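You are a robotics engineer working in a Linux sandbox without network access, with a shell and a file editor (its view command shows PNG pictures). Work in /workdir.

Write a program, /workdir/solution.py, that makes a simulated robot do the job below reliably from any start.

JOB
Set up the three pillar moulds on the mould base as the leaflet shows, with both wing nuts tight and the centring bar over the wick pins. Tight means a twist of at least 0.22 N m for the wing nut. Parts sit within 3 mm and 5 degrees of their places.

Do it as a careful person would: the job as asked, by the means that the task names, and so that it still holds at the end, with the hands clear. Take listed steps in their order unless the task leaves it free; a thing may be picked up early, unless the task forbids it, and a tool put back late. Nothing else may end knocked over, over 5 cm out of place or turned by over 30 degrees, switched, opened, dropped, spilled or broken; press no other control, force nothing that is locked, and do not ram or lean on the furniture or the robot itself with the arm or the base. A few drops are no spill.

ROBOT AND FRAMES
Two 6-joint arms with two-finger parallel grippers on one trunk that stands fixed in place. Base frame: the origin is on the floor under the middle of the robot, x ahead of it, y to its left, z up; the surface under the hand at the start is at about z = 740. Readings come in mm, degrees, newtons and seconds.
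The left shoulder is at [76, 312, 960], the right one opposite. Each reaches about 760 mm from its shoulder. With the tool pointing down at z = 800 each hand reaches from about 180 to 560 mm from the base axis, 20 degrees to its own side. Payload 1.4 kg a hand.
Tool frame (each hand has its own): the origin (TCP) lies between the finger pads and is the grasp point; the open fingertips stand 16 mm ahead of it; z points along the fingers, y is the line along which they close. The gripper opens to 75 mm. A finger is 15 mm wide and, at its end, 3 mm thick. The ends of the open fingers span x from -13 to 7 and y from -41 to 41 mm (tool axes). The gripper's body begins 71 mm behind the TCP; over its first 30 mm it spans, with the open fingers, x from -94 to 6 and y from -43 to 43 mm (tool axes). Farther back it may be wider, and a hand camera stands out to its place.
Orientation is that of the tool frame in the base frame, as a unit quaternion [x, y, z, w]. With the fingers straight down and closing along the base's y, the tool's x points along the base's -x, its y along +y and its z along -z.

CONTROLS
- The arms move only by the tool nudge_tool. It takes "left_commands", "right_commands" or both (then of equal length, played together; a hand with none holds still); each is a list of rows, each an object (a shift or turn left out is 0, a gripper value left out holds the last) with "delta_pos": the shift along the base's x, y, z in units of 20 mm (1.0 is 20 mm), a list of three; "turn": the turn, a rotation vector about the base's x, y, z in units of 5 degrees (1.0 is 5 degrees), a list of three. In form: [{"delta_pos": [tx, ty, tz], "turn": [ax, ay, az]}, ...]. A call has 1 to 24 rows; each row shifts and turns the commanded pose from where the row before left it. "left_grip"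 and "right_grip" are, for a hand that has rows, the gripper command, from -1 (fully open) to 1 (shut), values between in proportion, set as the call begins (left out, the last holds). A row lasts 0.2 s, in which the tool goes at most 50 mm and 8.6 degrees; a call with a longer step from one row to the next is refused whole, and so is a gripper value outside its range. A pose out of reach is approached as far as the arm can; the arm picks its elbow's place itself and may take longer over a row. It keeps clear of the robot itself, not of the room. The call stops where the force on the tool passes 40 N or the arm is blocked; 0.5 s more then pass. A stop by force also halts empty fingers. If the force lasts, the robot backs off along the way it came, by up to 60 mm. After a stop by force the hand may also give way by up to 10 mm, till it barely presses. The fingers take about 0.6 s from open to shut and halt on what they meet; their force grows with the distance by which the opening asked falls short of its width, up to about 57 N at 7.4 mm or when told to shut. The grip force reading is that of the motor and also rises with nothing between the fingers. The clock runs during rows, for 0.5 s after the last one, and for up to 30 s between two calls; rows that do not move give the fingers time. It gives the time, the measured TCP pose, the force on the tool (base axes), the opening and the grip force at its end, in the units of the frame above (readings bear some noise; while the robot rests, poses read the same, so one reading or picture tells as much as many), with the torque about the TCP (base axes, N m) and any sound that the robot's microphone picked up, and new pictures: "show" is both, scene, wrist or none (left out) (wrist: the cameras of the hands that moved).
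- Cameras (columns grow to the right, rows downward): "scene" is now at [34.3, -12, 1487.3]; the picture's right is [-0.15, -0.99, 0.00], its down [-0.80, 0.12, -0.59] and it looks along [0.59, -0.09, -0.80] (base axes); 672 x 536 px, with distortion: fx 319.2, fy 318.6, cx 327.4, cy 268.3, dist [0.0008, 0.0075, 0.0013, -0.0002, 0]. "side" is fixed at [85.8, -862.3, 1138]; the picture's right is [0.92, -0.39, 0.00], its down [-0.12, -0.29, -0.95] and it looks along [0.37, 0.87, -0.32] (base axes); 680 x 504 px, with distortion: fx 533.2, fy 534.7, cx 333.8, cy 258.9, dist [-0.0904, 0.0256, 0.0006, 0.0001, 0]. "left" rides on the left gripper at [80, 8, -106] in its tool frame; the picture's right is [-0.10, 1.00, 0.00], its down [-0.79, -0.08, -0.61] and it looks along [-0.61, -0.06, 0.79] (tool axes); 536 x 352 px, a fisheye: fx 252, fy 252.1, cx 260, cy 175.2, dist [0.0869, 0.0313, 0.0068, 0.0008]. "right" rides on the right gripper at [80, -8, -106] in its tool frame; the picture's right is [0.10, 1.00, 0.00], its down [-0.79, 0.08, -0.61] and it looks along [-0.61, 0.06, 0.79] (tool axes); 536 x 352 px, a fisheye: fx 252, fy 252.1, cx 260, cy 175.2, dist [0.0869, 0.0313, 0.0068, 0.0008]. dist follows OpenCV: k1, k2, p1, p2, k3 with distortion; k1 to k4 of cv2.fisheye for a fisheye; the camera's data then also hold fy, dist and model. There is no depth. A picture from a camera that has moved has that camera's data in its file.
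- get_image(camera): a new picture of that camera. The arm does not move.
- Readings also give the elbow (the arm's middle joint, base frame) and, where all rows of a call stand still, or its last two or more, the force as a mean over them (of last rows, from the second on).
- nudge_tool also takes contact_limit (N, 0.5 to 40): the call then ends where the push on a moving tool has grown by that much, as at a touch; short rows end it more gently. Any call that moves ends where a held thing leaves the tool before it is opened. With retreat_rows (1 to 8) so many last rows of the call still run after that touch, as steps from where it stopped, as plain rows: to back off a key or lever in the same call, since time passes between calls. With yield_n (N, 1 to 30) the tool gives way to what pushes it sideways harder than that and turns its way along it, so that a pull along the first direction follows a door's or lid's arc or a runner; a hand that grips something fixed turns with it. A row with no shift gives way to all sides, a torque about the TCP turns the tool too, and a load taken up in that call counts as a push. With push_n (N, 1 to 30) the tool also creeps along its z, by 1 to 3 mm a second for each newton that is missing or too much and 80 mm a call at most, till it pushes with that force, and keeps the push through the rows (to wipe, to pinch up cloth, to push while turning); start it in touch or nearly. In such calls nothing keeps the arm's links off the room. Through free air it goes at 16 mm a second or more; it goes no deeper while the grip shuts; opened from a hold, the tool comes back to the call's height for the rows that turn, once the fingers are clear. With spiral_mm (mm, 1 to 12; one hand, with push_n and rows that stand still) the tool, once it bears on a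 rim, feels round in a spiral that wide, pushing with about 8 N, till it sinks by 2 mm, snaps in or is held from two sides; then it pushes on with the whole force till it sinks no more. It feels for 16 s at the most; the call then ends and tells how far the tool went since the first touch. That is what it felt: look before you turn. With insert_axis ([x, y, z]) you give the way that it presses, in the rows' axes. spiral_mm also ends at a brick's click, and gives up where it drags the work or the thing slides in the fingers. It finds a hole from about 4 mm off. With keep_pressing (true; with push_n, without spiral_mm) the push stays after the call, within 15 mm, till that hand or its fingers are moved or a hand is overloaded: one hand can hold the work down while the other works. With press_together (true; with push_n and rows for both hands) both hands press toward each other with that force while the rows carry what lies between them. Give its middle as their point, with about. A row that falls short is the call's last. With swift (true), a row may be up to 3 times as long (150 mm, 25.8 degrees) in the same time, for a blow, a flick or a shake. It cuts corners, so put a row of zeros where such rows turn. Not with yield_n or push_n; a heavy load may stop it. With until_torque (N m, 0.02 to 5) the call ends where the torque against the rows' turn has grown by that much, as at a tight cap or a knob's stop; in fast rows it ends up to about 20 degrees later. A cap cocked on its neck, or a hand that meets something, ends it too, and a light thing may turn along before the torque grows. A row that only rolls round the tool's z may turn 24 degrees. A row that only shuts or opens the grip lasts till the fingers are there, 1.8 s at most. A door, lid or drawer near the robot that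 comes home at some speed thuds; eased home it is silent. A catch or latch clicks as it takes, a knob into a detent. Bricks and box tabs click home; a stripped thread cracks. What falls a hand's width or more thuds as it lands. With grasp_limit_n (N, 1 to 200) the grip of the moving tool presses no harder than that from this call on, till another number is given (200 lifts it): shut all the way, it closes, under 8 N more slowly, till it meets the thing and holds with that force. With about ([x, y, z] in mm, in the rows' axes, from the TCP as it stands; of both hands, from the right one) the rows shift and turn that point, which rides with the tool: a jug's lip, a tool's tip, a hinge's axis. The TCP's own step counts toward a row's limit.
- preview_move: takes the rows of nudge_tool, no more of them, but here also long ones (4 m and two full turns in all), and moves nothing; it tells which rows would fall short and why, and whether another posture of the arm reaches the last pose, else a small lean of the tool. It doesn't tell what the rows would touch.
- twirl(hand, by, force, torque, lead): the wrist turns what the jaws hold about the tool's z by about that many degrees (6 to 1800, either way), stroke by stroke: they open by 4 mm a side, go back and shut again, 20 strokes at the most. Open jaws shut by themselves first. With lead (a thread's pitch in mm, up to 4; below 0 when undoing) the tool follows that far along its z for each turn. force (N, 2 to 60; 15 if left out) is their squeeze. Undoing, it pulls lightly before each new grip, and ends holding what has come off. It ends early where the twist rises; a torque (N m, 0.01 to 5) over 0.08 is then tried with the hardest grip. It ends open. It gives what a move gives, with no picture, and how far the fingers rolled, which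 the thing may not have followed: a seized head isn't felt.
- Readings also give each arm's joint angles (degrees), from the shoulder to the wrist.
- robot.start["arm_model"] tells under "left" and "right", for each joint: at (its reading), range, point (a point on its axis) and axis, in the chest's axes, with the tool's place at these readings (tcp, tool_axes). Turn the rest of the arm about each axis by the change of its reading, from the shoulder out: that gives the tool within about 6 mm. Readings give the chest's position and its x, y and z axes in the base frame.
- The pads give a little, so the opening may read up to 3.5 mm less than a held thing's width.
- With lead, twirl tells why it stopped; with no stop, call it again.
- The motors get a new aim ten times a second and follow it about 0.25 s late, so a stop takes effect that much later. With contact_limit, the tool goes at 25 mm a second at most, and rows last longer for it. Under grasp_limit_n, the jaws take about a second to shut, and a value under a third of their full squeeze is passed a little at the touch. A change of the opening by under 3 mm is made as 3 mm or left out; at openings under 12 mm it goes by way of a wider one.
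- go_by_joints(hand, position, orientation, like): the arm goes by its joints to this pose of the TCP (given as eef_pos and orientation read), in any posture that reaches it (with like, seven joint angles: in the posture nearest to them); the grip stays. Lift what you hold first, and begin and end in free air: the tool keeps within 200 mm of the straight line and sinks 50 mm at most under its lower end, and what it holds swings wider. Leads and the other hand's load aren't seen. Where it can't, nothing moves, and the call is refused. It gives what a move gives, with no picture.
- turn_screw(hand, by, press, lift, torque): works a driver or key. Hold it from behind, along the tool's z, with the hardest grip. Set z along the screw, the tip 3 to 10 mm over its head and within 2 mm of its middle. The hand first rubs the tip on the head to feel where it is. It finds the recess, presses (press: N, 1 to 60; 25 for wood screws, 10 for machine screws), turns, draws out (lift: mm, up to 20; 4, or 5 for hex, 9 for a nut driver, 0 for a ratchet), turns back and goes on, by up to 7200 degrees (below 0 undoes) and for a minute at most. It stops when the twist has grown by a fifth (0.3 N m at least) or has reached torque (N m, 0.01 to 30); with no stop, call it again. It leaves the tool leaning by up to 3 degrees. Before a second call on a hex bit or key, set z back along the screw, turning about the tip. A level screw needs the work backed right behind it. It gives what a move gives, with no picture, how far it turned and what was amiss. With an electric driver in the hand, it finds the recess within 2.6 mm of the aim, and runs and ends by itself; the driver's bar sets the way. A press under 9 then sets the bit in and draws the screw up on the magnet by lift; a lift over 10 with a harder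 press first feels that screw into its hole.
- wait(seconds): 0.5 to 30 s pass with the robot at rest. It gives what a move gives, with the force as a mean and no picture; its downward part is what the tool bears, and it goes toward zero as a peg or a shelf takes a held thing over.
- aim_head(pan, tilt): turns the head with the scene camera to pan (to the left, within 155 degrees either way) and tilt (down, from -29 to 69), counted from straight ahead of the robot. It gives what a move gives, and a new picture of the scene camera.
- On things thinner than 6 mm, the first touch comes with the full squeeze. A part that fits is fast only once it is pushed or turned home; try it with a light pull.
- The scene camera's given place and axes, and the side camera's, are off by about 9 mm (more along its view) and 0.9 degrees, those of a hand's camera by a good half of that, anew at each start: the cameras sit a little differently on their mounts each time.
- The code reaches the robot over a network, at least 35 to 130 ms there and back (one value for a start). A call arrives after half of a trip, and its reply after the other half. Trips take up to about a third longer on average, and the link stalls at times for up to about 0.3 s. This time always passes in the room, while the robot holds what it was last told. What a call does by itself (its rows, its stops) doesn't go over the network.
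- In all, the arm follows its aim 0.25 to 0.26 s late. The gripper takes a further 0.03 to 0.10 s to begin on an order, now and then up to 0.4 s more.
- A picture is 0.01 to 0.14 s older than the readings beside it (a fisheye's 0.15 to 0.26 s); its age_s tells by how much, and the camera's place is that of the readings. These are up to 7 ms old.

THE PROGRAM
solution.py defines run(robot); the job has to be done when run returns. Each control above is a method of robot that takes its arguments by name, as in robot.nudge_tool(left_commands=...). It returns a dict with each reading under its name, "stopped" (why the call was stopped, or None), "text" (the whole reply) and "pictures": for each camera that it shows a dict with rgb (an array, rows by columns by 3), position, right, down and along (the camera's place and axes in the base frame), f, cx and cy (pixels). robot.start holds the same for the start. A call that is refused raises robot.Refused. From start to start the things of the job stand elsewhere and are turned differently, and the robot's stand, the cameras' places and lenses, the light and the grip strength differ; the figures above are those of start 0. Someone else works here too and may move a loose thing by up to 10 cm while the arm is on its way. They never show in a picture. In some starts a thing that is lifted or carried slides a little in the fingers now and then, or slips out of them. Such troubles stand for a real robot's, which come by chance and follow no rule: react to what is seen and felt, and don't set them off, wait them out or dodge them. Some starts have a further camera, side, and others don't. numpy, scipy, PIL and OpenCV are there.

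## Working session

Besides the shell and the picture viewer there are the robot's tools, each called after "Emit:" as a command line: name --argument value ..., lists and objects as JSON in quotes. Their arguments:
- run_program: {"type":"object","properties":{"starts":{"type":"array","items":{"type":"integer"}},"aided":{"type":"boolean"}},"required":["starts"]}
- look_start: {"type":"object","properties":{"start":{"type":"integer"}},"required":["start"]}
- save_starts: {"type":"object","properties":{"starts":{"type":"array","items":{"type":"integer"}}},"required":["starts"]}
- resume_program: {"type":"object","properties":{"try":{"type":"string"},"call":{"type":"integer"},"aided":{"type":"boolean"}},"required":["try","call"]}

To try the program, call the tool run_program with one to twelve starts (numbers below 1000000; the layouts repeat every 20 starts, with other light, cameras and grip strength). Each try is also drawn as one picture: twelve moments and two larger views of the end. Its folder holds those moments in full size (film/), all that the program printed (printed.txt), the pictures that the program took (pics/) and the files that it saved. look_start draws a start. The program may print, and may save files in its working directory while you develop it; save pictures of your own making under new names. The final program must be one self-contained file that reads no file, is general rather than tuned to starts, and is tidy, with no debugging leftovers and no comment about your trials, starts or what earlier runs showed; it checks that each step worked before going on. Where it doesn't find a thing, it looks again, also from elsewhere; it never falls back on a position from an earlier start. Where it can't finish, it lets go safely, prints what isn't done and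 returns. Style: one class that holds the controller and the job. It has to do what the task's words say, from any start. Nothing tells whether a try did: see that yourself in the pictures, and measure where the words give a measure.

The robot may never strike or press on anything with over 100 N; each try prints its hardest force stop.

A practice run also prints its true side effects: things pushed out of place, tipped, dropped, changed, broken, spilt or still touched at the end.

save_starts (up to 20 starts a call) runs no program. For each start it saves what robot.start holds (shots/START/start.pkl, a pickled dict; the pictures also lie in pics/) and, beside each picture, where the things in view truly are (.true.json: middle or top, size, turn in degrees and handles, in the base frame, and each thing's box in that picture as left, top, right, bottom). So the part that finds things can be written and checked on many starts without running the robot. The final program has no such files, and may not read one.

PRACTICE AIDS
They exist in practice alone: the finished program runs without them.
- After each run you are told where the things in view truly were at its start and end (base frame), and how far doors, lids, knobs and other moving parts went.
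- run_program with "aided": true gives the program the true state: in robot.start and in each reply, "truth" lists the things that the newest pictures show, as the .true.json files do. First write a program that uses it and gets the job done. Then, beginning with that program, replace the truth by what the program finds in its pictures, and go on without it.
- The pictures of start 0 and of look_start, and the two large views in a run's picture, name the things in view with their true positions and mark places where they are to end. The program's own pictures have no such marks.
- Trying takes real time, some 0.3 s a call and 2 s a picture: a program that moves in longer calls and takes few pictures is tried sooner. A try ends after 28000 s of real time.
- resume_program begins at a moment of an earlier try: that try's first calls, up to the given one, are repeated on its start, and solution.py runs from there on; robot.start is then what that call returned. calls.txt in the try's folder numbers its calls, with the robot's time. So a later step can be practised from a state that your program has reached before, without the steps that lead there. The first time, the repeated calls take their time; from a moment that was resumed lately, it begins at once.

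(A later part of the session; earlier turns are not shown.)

View /workdir/v/a.png

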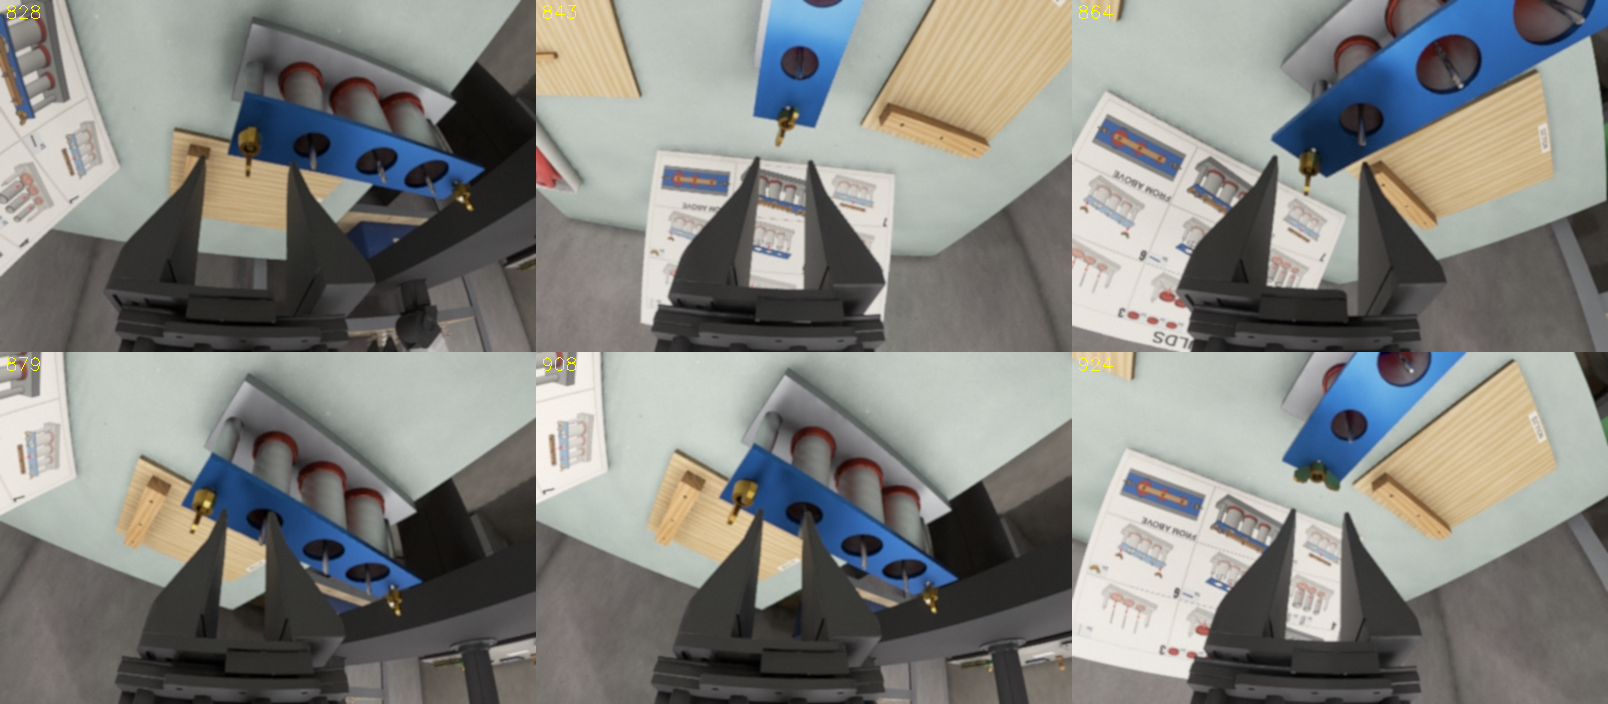

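```bash
cd /workdir; n=$(grep -n 'MARK clamp plate' runs/045_start17/log.txt | cut -d: -f1); sed -n "$n,\$p" runs/045_start17/log.txt | grep '^>>\|^==\|stopped' | grep -v 'hover\|HOLD' | cut -c1-170 | head -60
```

```text
== MARK clamp plate call 609 t 969.1
>> INSPECT wing nut ([345.0, -215.0, 755.0], 85, 116) ([353.0, -214.0, 755.0], 85.0, 116)
>> PLAN wing nut right cost 14.8 final False grasp 15 [ 336.3 -214.6  759.1] [ 513.8 -212.8  758.9] tilts 0 0 116
>> lower [ 0.8 -0.4  0.7  0.1 -0.   0.1] [1.0, -0.5, 5.1]
>> INSPECT wing nut ([515.0, -223.0, 755.0], 0, 116) ([522.0, -221.0, 755.0], 0.0, 116)
>> PLAN wing nut right cost 10.3 final False grasp 13 [ 514.7 -213.7  759. ] [ 510.7 -218.7  753.4] tilts 30 49 37
>> INSPECT wing nut ([511.0, -221.0, 759.0], -121, 0) ([518.0, -220.0, 759.0], 59.0, 0)
>> PLAN wing nut right cost 1.6 final True grasp 2 [ 510.9 -221.1  748.9] [373.2 -73.5 856.7] tilts 15 15 0
>> lower [ 0.2  0.6 -1.1  0.2 -0.2 -0.1] [-0.9, -1.4, 4.7]
>> THREAD True [  0.1   0.2  -0.8   0.1   0.1 -59.9] [0.3, -0.3, -0.9]
>> SEAT wing nut True ([373.0, -73.0, 867.0], -29, 0) ([382.0, -73.0, 865.0], 150.0, 0)
== MARK wing nut call 712 t 1129.1
>> INSPECT wing nut ([399.0, -191.0, 756.0], -52, 97) ([407.0, -190.0, 755.0], -51.0, 95)
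>> PLAN wing nut right cost 9.7 final False grasp 27 [ 407.1 -184.9  756.8] [ 490.8 -224.   753.4] tilts 28 32 37
>> INSPECT wing nut ([492.0, -228.0, 759.0], -178, 0) ([500.0, -226.0, 759.0], -178.0, 0)
>> PLAN wing nut right cost 8.7 final False grasp 2 [ 492.1 -227.5  749. ] [ 421.8 -220.5  748.9] tilts 15 15 0
>> lower [-0.3  0.1  0.6  0.1  0.   0.1] [-0.3, 0.1, 5.7]
>> INSPECT wing nut ([423.0, -221.0, 759.0], -120, 0) ([430.0, -219.0, 759.0], 60.0, 0)
>> PLAN wing nut left cost 5.1 final True grasp 5 [ 422.7 -220.7  749. ] [572.    0.2 856.7] tilts 48 48 0
>> lower [ 2.3 -0.9 -2.8 -0.2 -0.7  0.4] [0.0, 0.9, 1.5]
>> THREAD True [  2.1  -2.   -2.2  -0.5  -0.8 -59.9] [-0.5, -0.1, -2.1]
>> SEAT wing nut True ([572.0, 0.0, 867.0], -149, 1) ([581.0, 0.0, 865.0], 31.0, 0)
== MARK wing nut call 815 t 1293.5
>> STROKE False ([373.0, -73.0, 866.0], -168, 0) ([382.0, -73.0, 865.0], 150.0, 0)
>> STROKE False ([373.0, -73.0, 865.0], -175, 0) ([382.0, -73.0, 865.0], 11.0, 0)
>> STROKE False ([373.0, -73.0, 865.0], -177, 0) ([382.0, -73.0, 864.0], -179.0, 0)
>> STROKE False ([373.0, -73.0, 864.0], -177, 0) ([382.0, -73.0, 864.0], 1.0, 0)
>> STROKE False ([373.0, -73.0, 864.0], -176, 0) ([382.0, -73.0, 863.0], -178.0, 0)
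>> STROKE False ([373.0, -73.0, 863.0], -176, 0) ([382.0, -73.0, 862.0], 3.0, 0)
>> STROKE False ([373.0, -73.0, 862.0], -174, 0) ([382.0, -73.0, 862.0], -177.0, 0)
>> STROKE False ([373.0, -73.0, 862.0], -173, 0) ([382.0, -73.0, 861.0], 4.0, 0)
>> STROKE False ([373.0, -73.0, 861.0], -173, 0) ([382.0, -73.0, 861.0], -177.0, 0)
>> STROKE False ([373.0, -73.0, 860.0], -171, 0) ([382.0, -73.0, 860.0], 5.0, 0)
959 1585.5 nudge r n24 {'until_torque': 0.25} [381.9 -73.6 873. ] F[ 0.2 -1.  -0.3] o37.7 stopped in row 13 (right hand): the torque grew by the amount asked; the command
>> STROKE True ([373.0, -73.0, 860.0], -61, 0) ([382.0, -73.0, 859.0], -173.0, 0)
== MARK wing nut call 967 t 1595.7
>> STROKE False ([572.0, 0.0, 866.0], -169, 0) ([581.0, 0.0, 865.0], 31.0, 0)
>> STROKE False ([572.0, 0.0, 866.0], -79, 0) ([581.0, 0.0, 865.0], 1.0, 0)
>> STROKE False ([572.0, 0.0, 866.0], -168, 0) ([581.0, 0.0, 865.0], -81.0, 0)
>> STROKE False ([572.0, 0.0, 865.0], -89, 0) ([581.0, 0.0, 865.0], -170.0, 0)
>> STROKE False ([572.0, 0.0, 865.0], -178, 0) ([581.0, 0.0, 864.0], 93.0, 0)
>> STROKE False ([572.0, 0.0, 865.0], -75, 0) ([581.0, 0.0, 864.0], 4.0, 0)
>> STROKE False ([572.0, 0.0, 865.0], -87, 0) ([581.0, 0.0, 864.0], -75.0, 0)
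1071 1782.9 nudge l n24 {'until_torque': 0.25} [552.  -16.2 902.9] F[ 1.  -0.9  0.1] o2.6 stopped in row 6 (left hand): the held thing left the tool; the commanded pose i
>> SETBACK wing nut it slipped out of the fingers call 1072
1076 1792.0 nudge l n17  [559.9  30.7 971.1] F[-0.6 -0.4 -1. ] o0.0 stopped in row 17 (left hand): the held thing left the tool; the commanded pose is now the measured on
>> INSPECT wing nut ([572.0, 0.0, 867.0], 20, 0) ([559.0, 46.0, 863.0], 155.0, 0)
>> SETBACK wing nut stopped in row 17 (left hand): the held thing left the tool; the commanded pose is now the measured one call 1078
>> INSPECT wing nut None ([383.0, -72.0, 859.0], 136.0, 0)
>> SETBACK wing nut things are not where they were call 1084
>> SURVEY False ['wing nut']
>>   found wing nut None ([383.0, -72.0, 859.0], 136.0, 0)
>>   found centring bar ([408.0, -475.0, 745.0], 48, 1) ([415.0, -473.0, 746.0], -131.0, 0)
>> SURVEY True ['wing nut']
>>   found wing nut None ([383.0, -72.0, 859.0], 136.0, 0)
>>   found centring bar ([408.0, -475.0, 744.0], 48, 1) ([415.0, -473.0, 746.0], -131.0, 0)
>> SURVEY True ['wing nut']
>>   found wing nut None ([383.0, -72.0, 859.0], 136.0, 0)
>>   found centring bar ([409.0, -476.0, 743.0], 48, 3) ([415.0, -473.0, 746.0], -131.0, 0)
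>> SURVEY True ['wing nut']
```

```bash
cd /workdir; n=$(grep -n 'MARK clamp plate' runs/045_start16/log.txt | cut -d: -f1); sed -n "$n,\$p" runs/045_start16/log.txt | grep '^>>\|^==\|stopped' | grep -v 'hover' | cut -c1-170 | head -80
```

```text
== MARK clamp plate call 678 t 1130.8
>> INSPECT wing nut ([491.0, -244.0, 755.0], 65, 116) ([491.0, -243.0, 755.0], 65.0, 116)
>> PLAN wing nut right cost 15.7 final False grasp 16 [ 483.  -240.1  759. ] [ 372.1 -215.6  758.9] tilts 15 15 116
>> HOLD [-0.   0.  -0.4 -0.2 -0.1  0.4] ([379.0, -221.0, 782.0], -120, 116) ([380.0, -221.0, 782.0], 58.0, 116)
>> lower [-0.7 -0.2  0.2 -0.1  0.2  0. ] [-2.0, -0.4, 9.6]
>> INSPECT wing nut ([379.0, -221.0, 755.0], 59, 116) ([379.0, -220.0, 755.0], 59.0, 116)
>> PLAN wing nut right cost 11.4 final False grasp 13 [ 371.3 -216.1  759. ] [ 399.9 -291.6  753.4] tilts 30 49 37
>> HOLD [-0.1  0.1  0.3 -0.2 -0.4  0.2] ([400.0, -284.0, 788.0], -29, 37) ([400.0, -283.0, 787.0], 150.0, 37)
>> INSPECT wing nut ([399.0, -292.0, 759.0], 149, 0) ([399.0, -291.0, 759.0], 150.0, 0)
>> PLAN wing nut right cost 1.5 final True grasp 1 [ 398.6 -291.6  749. ] [ 374.5 -134.8  856.8] tilts 0 0 0
>> HOLD [ 0.8 -0.2 -0.  -0.1  0.8  0.2] ([376.0, -135.0, 883.0], 22, 1) ([375.0, -134.0, 883.0], -157.0, 0)
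>> HOLD [ 0.6 -0.  -0.5  0.2  0.7 -0.1] ([373.0, -134.0, 872.0], 23, 0) ([373.0, -134.0, 871.0], -157.0, 1)
>> lower [ 0.4 -0.1 -1.1  0.  -0.2  0. ] [1.4, -1.7, 4.1]
>> THREAD True [ -0.5  -1.   -1.2  -0.2  -0.6 -59.4] [-2.3, -2.0, -1.1]
>> SEAT wing nut True ([374.0, -135.0, 867.0], -36, 1) ([375.0, -136.0, 865.0], 144.0, 0)
== MARK wing nut call 776 t 1283.2
>> INSPECT wing nut ([484.0, -171.0, 747.0], -128, 104) ([483.0, -170.0, 747.0], -127.0, 96)
>> PLAN wing nut right cost 20.7 final False grasp 24 [ 491.5 -176.1  749.2] [ 474.6 -212.8  758.9] tilts 14 15 116
>> SETBACK wing nut the fingers did not close on it call 795
>> INSPECT wing nut ([486.0, -169.0, 746.0], -122, 116) ([486.0, -168.0, 746.0], -124.0, 95)
>> PLAN wing nut right cost 17.6 final False grasp rough39/16 [ 493.5 -173.5  750.2] [ 474.6 -212.8  758.9] tilts 20 20 116
>> SETBACK wing nut it has turned in the fingers call 813
>> HOLD [0. 0. 0. 0. 0. 0.] ([488.0, -172.0, 774.0], -123, 117) ([479.0, -173.0, 773.0], -48.0, 93)
>> lower [-0.3  1.9 11.6  0.9  0.2  0.4] [-1.3, -1.8, 6.8]
>> INSPECT wing nut ([458.0, -177.0, 757.0], -126, 117) ([466.0, -168.0, 746.0], -50.0, 116)
>> PLAN wing nut right cost 17.6 final False grasp 22 [ 465.1 -182.   761.6] [ 470.7 -158.1  749.9] tilts 14 15 116
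>> SETBACK wing nut it is not where it was call 832
>> INSPECT wing nut ([465.0, -165.0, 746.0], -49, 116) ([466.0, -168.0, 746.0], -50.0, 116)
>> PLAN wing nut right cost 12.5 final False grasp rough39/16 [ 472.3 -159.2  749.9] [ 524.4 -219.4  758.9] tilts 23 23 116
>> HOLD [0. 0. 0. 0. 0. 0.] ([521.0, -217.0, 775.0], -90, 115) ([511.0, -225.0, 777.0], -107.0, 113)
858 1436.6 nudge r n4  [ 510.2 -227.   766. ] F[-1.6  0.3  1.5] o12.7 stopped in row 4 (right hand): the held thing left the tool; the commanded pose is now the measured 
>> SETBACK wing nut it slipped out of the fingers call 859
>> SURVEY False ['wing nut']
>> MOVED clamp board [-0.3 -6.3  0.   0.   0.  -1.3] [([409.0, -302.0, 749.0], -91.0)]
>>   found wing nut ([489.0, -234.0, 753.0], 39, 117) ([487.0, -234.0, 755.0], -141.0, 116)
>>   found centring bar ([346.0, -446.0, 745.0], 24, 2) ([346.0, -447.0, 746.0], 22.0, 0)
>> INSPECT wing nut ([488.0, -234.0, 755.0], -140, 116) ([487.0, -234.0, 755.0], -141.0, 116)
>> PLAN wing nut right cost 1.1 final False grasp rough39/16 [ 493.2 -241.   759. ] [ 474.4 -219.1  758.9] tilts 1 1 116
>> HOLD [ 0.1 -0.1  0.7 -0.  -0.5  0. ] ([472.0, -228.0, 780.0], -30, 116) ([471.0, -228.0, 781.0], -30.0, 116)
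>> lower [-1.3  0.  -1.2 -0.3  0.3  0. ] [0.7, 1.3, 5.0]
>> INSPECT wing nut ([468.0, -228.0, 755.0], -30, 116) ([467.0, -228.0, 755.0], -30.0, 116)
>> PLAN wing nut right cost 1.0 final False grasp rough39/16 [ 472.7 -220.3  758.9] [ 474.4 -219.1  758.9] tilts 14 14 116
>> HOLD [-0.1 -0.1  0.9 -0.2  0.2  0.3] ([468.0, -227.0, 779.0], -30, 116) ([467.0, -226.0, 779.0], -29.0, 117)
>> lower [ 0.2  0.8 -0.3  0.1 -0.  -0. ] [0.1, 1.2, 3.4]
>> INSPECT wing nut ([470.0, -225.0, 755.0], -28, 116) ([468.0, -225.0, 755.0], -28.0, 116)
>> PLAN wing nut right cost 1.7 final False grasp rough39/16 [ 474.1 -217.7  758.9] [ 474.4 -219.1  758.9] tilts 2 2 116
>> HOLD [-0.6 -0.1  0.5 -0.  -0.5  0.1] ([471.0, -226.0, 781.0], -29, 117) ([470.0, -225.0, 781.0], -29.0, 116)
>> lower [ 0.1 -0.1 -0.4 -0.   0.  -0. ] [-0.1, -0.1, 3.2]
>> INSPECT wing nut ([470.0, -227.0, 755.0], -29, 116) ([468.0, -226.0, 755.0], -29.0, 116)
>> PLAN wing nut right cost 2.3 final False grasp rough39/16 [ 474.  -219.2  758.9] [ 474.4 -219.1  758.9] tilts 43 43 116
>> HOLD [ 0.2  0.1 -0.7  0.2 -0.5 -0.3] ([470.0, -225.0, 779.0], -30, 116) ([468.0, -227.0, 779.0], -29.0, 116)
>> lower [ 1.8 -0.2 -0.9  0.3 -0.4 -0.5] [-1.4, 0.4, 5.1]
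>> INSPECT wing nut ([470.0, -228.0, 755.0], -28, 116) ([469.0, -228.0, 755.0], -29.0, 116)
>> PLAN wing nut right cost 1.0 final False grasp rough39/16 [ 474.4 -219.9  758.9] [ 474.4 -219.1  758.9] tilts 1 1 116
>> HOLD [-0.3 -0.1  0.6 -0.1 -0.4  0.2] ([471.0, -226.0, 781.0], -29, 117) ([470.0, -226.0, 781.0], -31.0, 117)
>> lower [ 1.  -0.  -0.9 -0.  -0.2  0. ] [0.1, 0.8, 5.0]
>> INSPECT wing nut ([471.0, -227.0, 755.0], -31, 116) ([470.0, -227.0, 755.0], -31.0, 116)
>> PLAN wing nut right cost 1.3 final False grasp rough39/16 [ 475.6 -219.8  758.9] [ 474.4 -219.1  758.9] tilts 1 1 116
>> HOLD [ 0.2 -0.1  0.5 -0.1 -0.5  0.2] ([470.0, -226.0, 778.0], -30, 117) ([469.0, -225.0, 779.0], -32.0, 116)
>> lower [-0.1  0.3 -0.8  0.   0.2 -0.1] [0.0, 0.7, 4.1]
>> INSPECT wing nut ([469.0, -226.0, 755.0], -31, 116) ([468.0, -226.0, 755.0], -32.0, 116)
>> PLAN wing nut right cost 2.9 final False grasp rough39/16 [ 473.3 -218.2  759.2] [ 474.4 -219.1  758.9] tilts 29 29 116
>> HOLD [-0.4  0.   1.1 -0.   0.7 -0.1] ([472.0, -227.0, 783.0], -29, 116) ([471.0, -225.0, 782.0], -29.0, 117)
>> lower [-0.9  0.6  0.5  0.1  0.3 -0.1] [-1.8, -0.3, 7.0]
>> INSPECT wing nut ([469.0, -226.0, 755.0], -29, 116) ([468.0, -225.0, 755.0], -29.0, 116)
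>> PLAN wing nut right cost 1.9 final False grasp rough39/16 [ 473.7 -217.8  758.9] [ 474.4 -219.1  758.9] tilts 32 32 116
>> HOLD [-0.4  0.1  0.3 -0.1  0.4  0.1] ([469.0, -226.0, 780.0], -29, 116) ([469.0, -224.0, 779.0], -29.0, 116)
>> lower [-0.3 -0.8  0.8  0.   0.2 -0.2] [-1.4, -1.3, 7.4]
>> INSPECT wing nut ([471.0, -226.0, 755.0], -29, 116) ([470.0, -226.0, 755.0], -30.0, 116)
>> PLAN wing nut right cost 1.7 final False grasp rough39/16 [ 475.1 -218.6  758.9] [ 474.4 -219.1  758.9] tilts 15 15 116
>> HOLD [0. 0. 0. 0. 0. 0.] ([470.0, -225.0, 781.0], -29, 116) ([469.0, -224.0, 781.0], -32.0, 115)
>> lower [ 0.2 -0.4 -0.1 -0.   0.1 -0. ] [-1.4, -0.5, 4.0]
>> INSPECT wing nut ([470.0, -228.0, 755.0], -32, 116) ([469.0, -228.0, 755.0], -32.0, 116)
>> PLAN wing nut right cost 4.0 final False grasp rough39/16 [ 475.  -220.5  758.9] [ 474.4 -219.1  758.9] tilts 1 1 116
>> HOLD [-0.8 -0.1 -0.1 -0.  -0.5  0. ] ([470.0, -226.0, 780.0], -30, 117) ([469.0, -226.0, 780.0], -29.0, 116)
>> lower [-1.3  0.5  0.1 -0.   0.3 -0.1] [0.0, 0.2, 4.3]
>> INSPECT wing nut ([468.0, -226.0, 755.0], -29, 116) ([467.0, -226.0, 755.0], -29.0, 116)
>> PLAN wing nut right cost 1.7 final False grasp rough39/16 [ 472.  -218.1  759.2] [ 474.4 -219.1  758.9] tilts 42 42 116
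>> HOLD [ 0.4 -0.3 -0.1 -0.  -0.1  0.3] ([473.0, -224.0, 781.0], -29, 116) ([471.0, -226.0, 781.0], -30.0, 115)
>> lower [ 2.4 -0.3 -0.4  0.3 -0.5 -0.2] [-0.6, -1.2, 3.9]
```

```bash
cd /workdir; n=$(grep -n 'MARK calibrated' runs/045_start13/log.txt | cut -d: -f1); sed -n "$n,\$p" runs/045_start13/log.txt | grep '^>>\|^==\|reach' | grep -v 'hover\|found' | cut -c1-250 | head -30; n=$(grep -n 'MARK large tube' runs/045_start6/log.txt | cut -d: -f1); sed -n "$n,\$p" runs/045_start6/log.txt | grep '^>>\|^==\|stopped' | grep -v 'found' | cut -c1-170 | head -40
```

```text
== MARK calibrated call 98 t 180.4
>> SURVEY False ['large seal', 'medium seal', 'small seal', 'large tube', 'medium tube', 'small tube', 'clamp plate', 'wing nut', 'wing nut', 'centring bar']
134 265.6 nudge l n18  [227.7 305.9 839.9] F[1.  0.  0.5] o74.9  | left hand out of reach, approached as far as the arm can: row 3 (row 3: the arm would meet the robot's body; short by 5.0 mm and 7.0 degrees)
>> INSPECT large seal ([236.0, 298.0, 756.0], 0, 7) ([238.0, 299.0, 755.0], 114.0, 0)
>> SETBACK large seal the pose is out of reach call 135
>> INSPECT large seal ([236.0, 297.0, 756.0], 0, 0) ([238.0, 299.0, 755.0], 114.0, 0)
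>> PLAN large seal left cost 4.1 final True grasp 9 [235.7 296.8 749.3] [355.7 -26.6 759.4] tilts 0 0 0
143 279.1 nudge l n21  [221.2 290.1 840.4] F[-1.2 -0.1  0. ] o19.1  | left hand out of reach, approached as far as the arm can: row 10 (row 10: the arm would meet the robot's body; short by 3.0 mm and 5.0 degrees)
>> SETBACK large seal the pose is out of reach call 144
148 285.7 nudge l n23  [223.9 306.6 869.9] F[-0.2  0.   0.9] o19.1  | left hand out of reach, approached as far as the arm can: row 6 (row 6: the arm would meet the robot's body; short by 2.0 mm and 5.0 degrees)
>> INSPECT large seal ([236.0, 297.0, 756.0], -45, 0) ([238.0, 299.0, 755.0], 114.0, 0)
>> SETBACK large seal the pose is out of reach call 149
153 292.3 nudge l n23  [219.4 301.7 868.8] F[0.8 0.3 1.3] o19.1  | left hand out of reach, approached as far as the arm can: row 5 (row 5: the arm would meet the robot's body; short by 2.0 mm and 4.0 degrees)
>> INSPECT large seal ([236.0, 297.0, 756.0], -45, 0) ([238.0, 299.0, 755.0], 114.0, 0)
>> SETBACK large seal the pose is out of reach call 154
155 294.4 nudge l n10  [219.2 302.  868.8] F[0.7 0.6 0. ] o19.1  | left hand out of reach, approached as far as the arm can: row 1 (row 1: the arm would meet the robot's body; short by 7.0 mm and 7.0 degrees)
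>> INSPECT large seal ([236.0, 297.0, 756.0], -45, 0) ([238.0, 299.0, 755.0], 114.0, 0)
>> SETBACK large seal the pose is out of reach call 156
157 296.4 nudge l n7  [219.7 301.7 868.6] F[-0.3  0.5  1. ] o19.1  | left hand out of reach, approached as far as the arm can: row 1 (row 1: the arm would meet the robot's body; short by 10.0 mm and 5.0 degrees)
>> INSPECT large seal ([236.0, 297.0, 756.0], -45, 0) ([238.0, 299.0, 755.0], 114.0, 0)
>> SETBACK large seal the pose is out of reach call 158
159 298.4 nudge l n10  [219.6 301.7 868.6] F[ 0.3  0.8 -0.3] o19.1  | left hand out of reach, approached as far as the arm can: row 1 (row 1: the arm would meet the robot's body; short by 7.0 mm and 7.0 degrees)
>> INSPECT large seal ([236.0, 297.0, 756.0], -45, 0) ([238.0, 299.0, 755.0], 114.0, 0)
>> SETBACK large seal the pose is out of reach call 160
>> INSPECT large seal ([236.0, 297.0, 756.0], -41, 2) ([238.0, 299.0, 755.0], 114.0, 0)
>> PLAN large seal left cost -4.8 final False grasp rough3/16 [235.9 296.9 749.5] [259.4  50.1 740. ] tilts 14 13 0
>> HOLD [-0.6 -0.6  0.5  1.2 -0.5  0. ] ([262.0, 49.0, 773.0], -58, 2) ([264.0, 52.0, 771.0], 22.0, 2)
>> lower [-0.4 -1.5  1.4 -0.1 -0.1 -0. ] [-0.8, -1.2, 4.1]
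>> INSPECT large seal ([257.0, 48.0, 746.0], -63, 1) ([260.0, 52.0, 746.0], 21.0, 0)
>> PLAN large seal left cost -7.2 final False grasp rough3/16 [257.4  48.5 740. ] [443.4  73.1 740. ] tilts 10 11 0
== MARK large tube call 493 t 781.3
>> INSPECT medium tube ([508.0, 305.0, 789.0], 3, 1) ([514.0, 302.0, 789.0], 91.0, 0)
>> PLAN medium tube left cost 8.3 final True grasp 9 [507.1 305.6 749.3] [511.5 -84.  763.4] tilts 59 60 0
>> hover [  1.1  -2.5 130.9  -0.7  -0.5   0.1] [-0.4, 1.9, -0.9]
>> HOLD [-0.8  0.2  0.8 -0.1 -0.7  0.1] ([513.0, -87.0, 931.0], 10, 1) ([518.0, -88.0, 932.0], 144.0, 2)
>> hover [ 5.5 -8.8 17.6 -1.9 -1.6  0.1] [3.2, -4.0, 2.2]
>> HOLD [-0.9  0.   1.1  0.  -1.2 -0. ] ([517.0, -94.0, 822.0], 10, 3) ([520.0, -95.0, 823.0], 144.0, 4)
>> hover [ 3.9 -8.3 13.8 -1.6 -0.7 -0. ] [2.6, -5.5, 3.1]
>> lower [ 4.  -4.7  6.2 -1.2 -0.9  0.1] [3.4, -7.9, 7.0]
>> press [-0.3  7.1 -0.1  3.3 -0.1 -0.2] [2.1, -5.9, 5.0]
>> PUSH True [-1.5  4.3  2.3  2.6 -0.1 -0.4] [0.7, -4.6, 6.1]
>>   is ([524.0, -82.0, 813.0], 142.0, 21)
>> SEAT medium tube False ([512.0, -80.0, 806.0], 10, 1) ([473.0, -68.0, 788.0], 65.0, 121)
>> SETBACK medium tube it does not sit in its place call 540
>> INSPECT medium tube None ([-1353.0, -825.0, 21.0], 73.0, 90)
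>> SETBACK medium tube things are not where they were call 547
>> SURVEY False ['medium tube']
>> SURVEY True ['medium tube']
>> SURVEY True ['medium tube']
>> SURVEY True ['medium tube']
```

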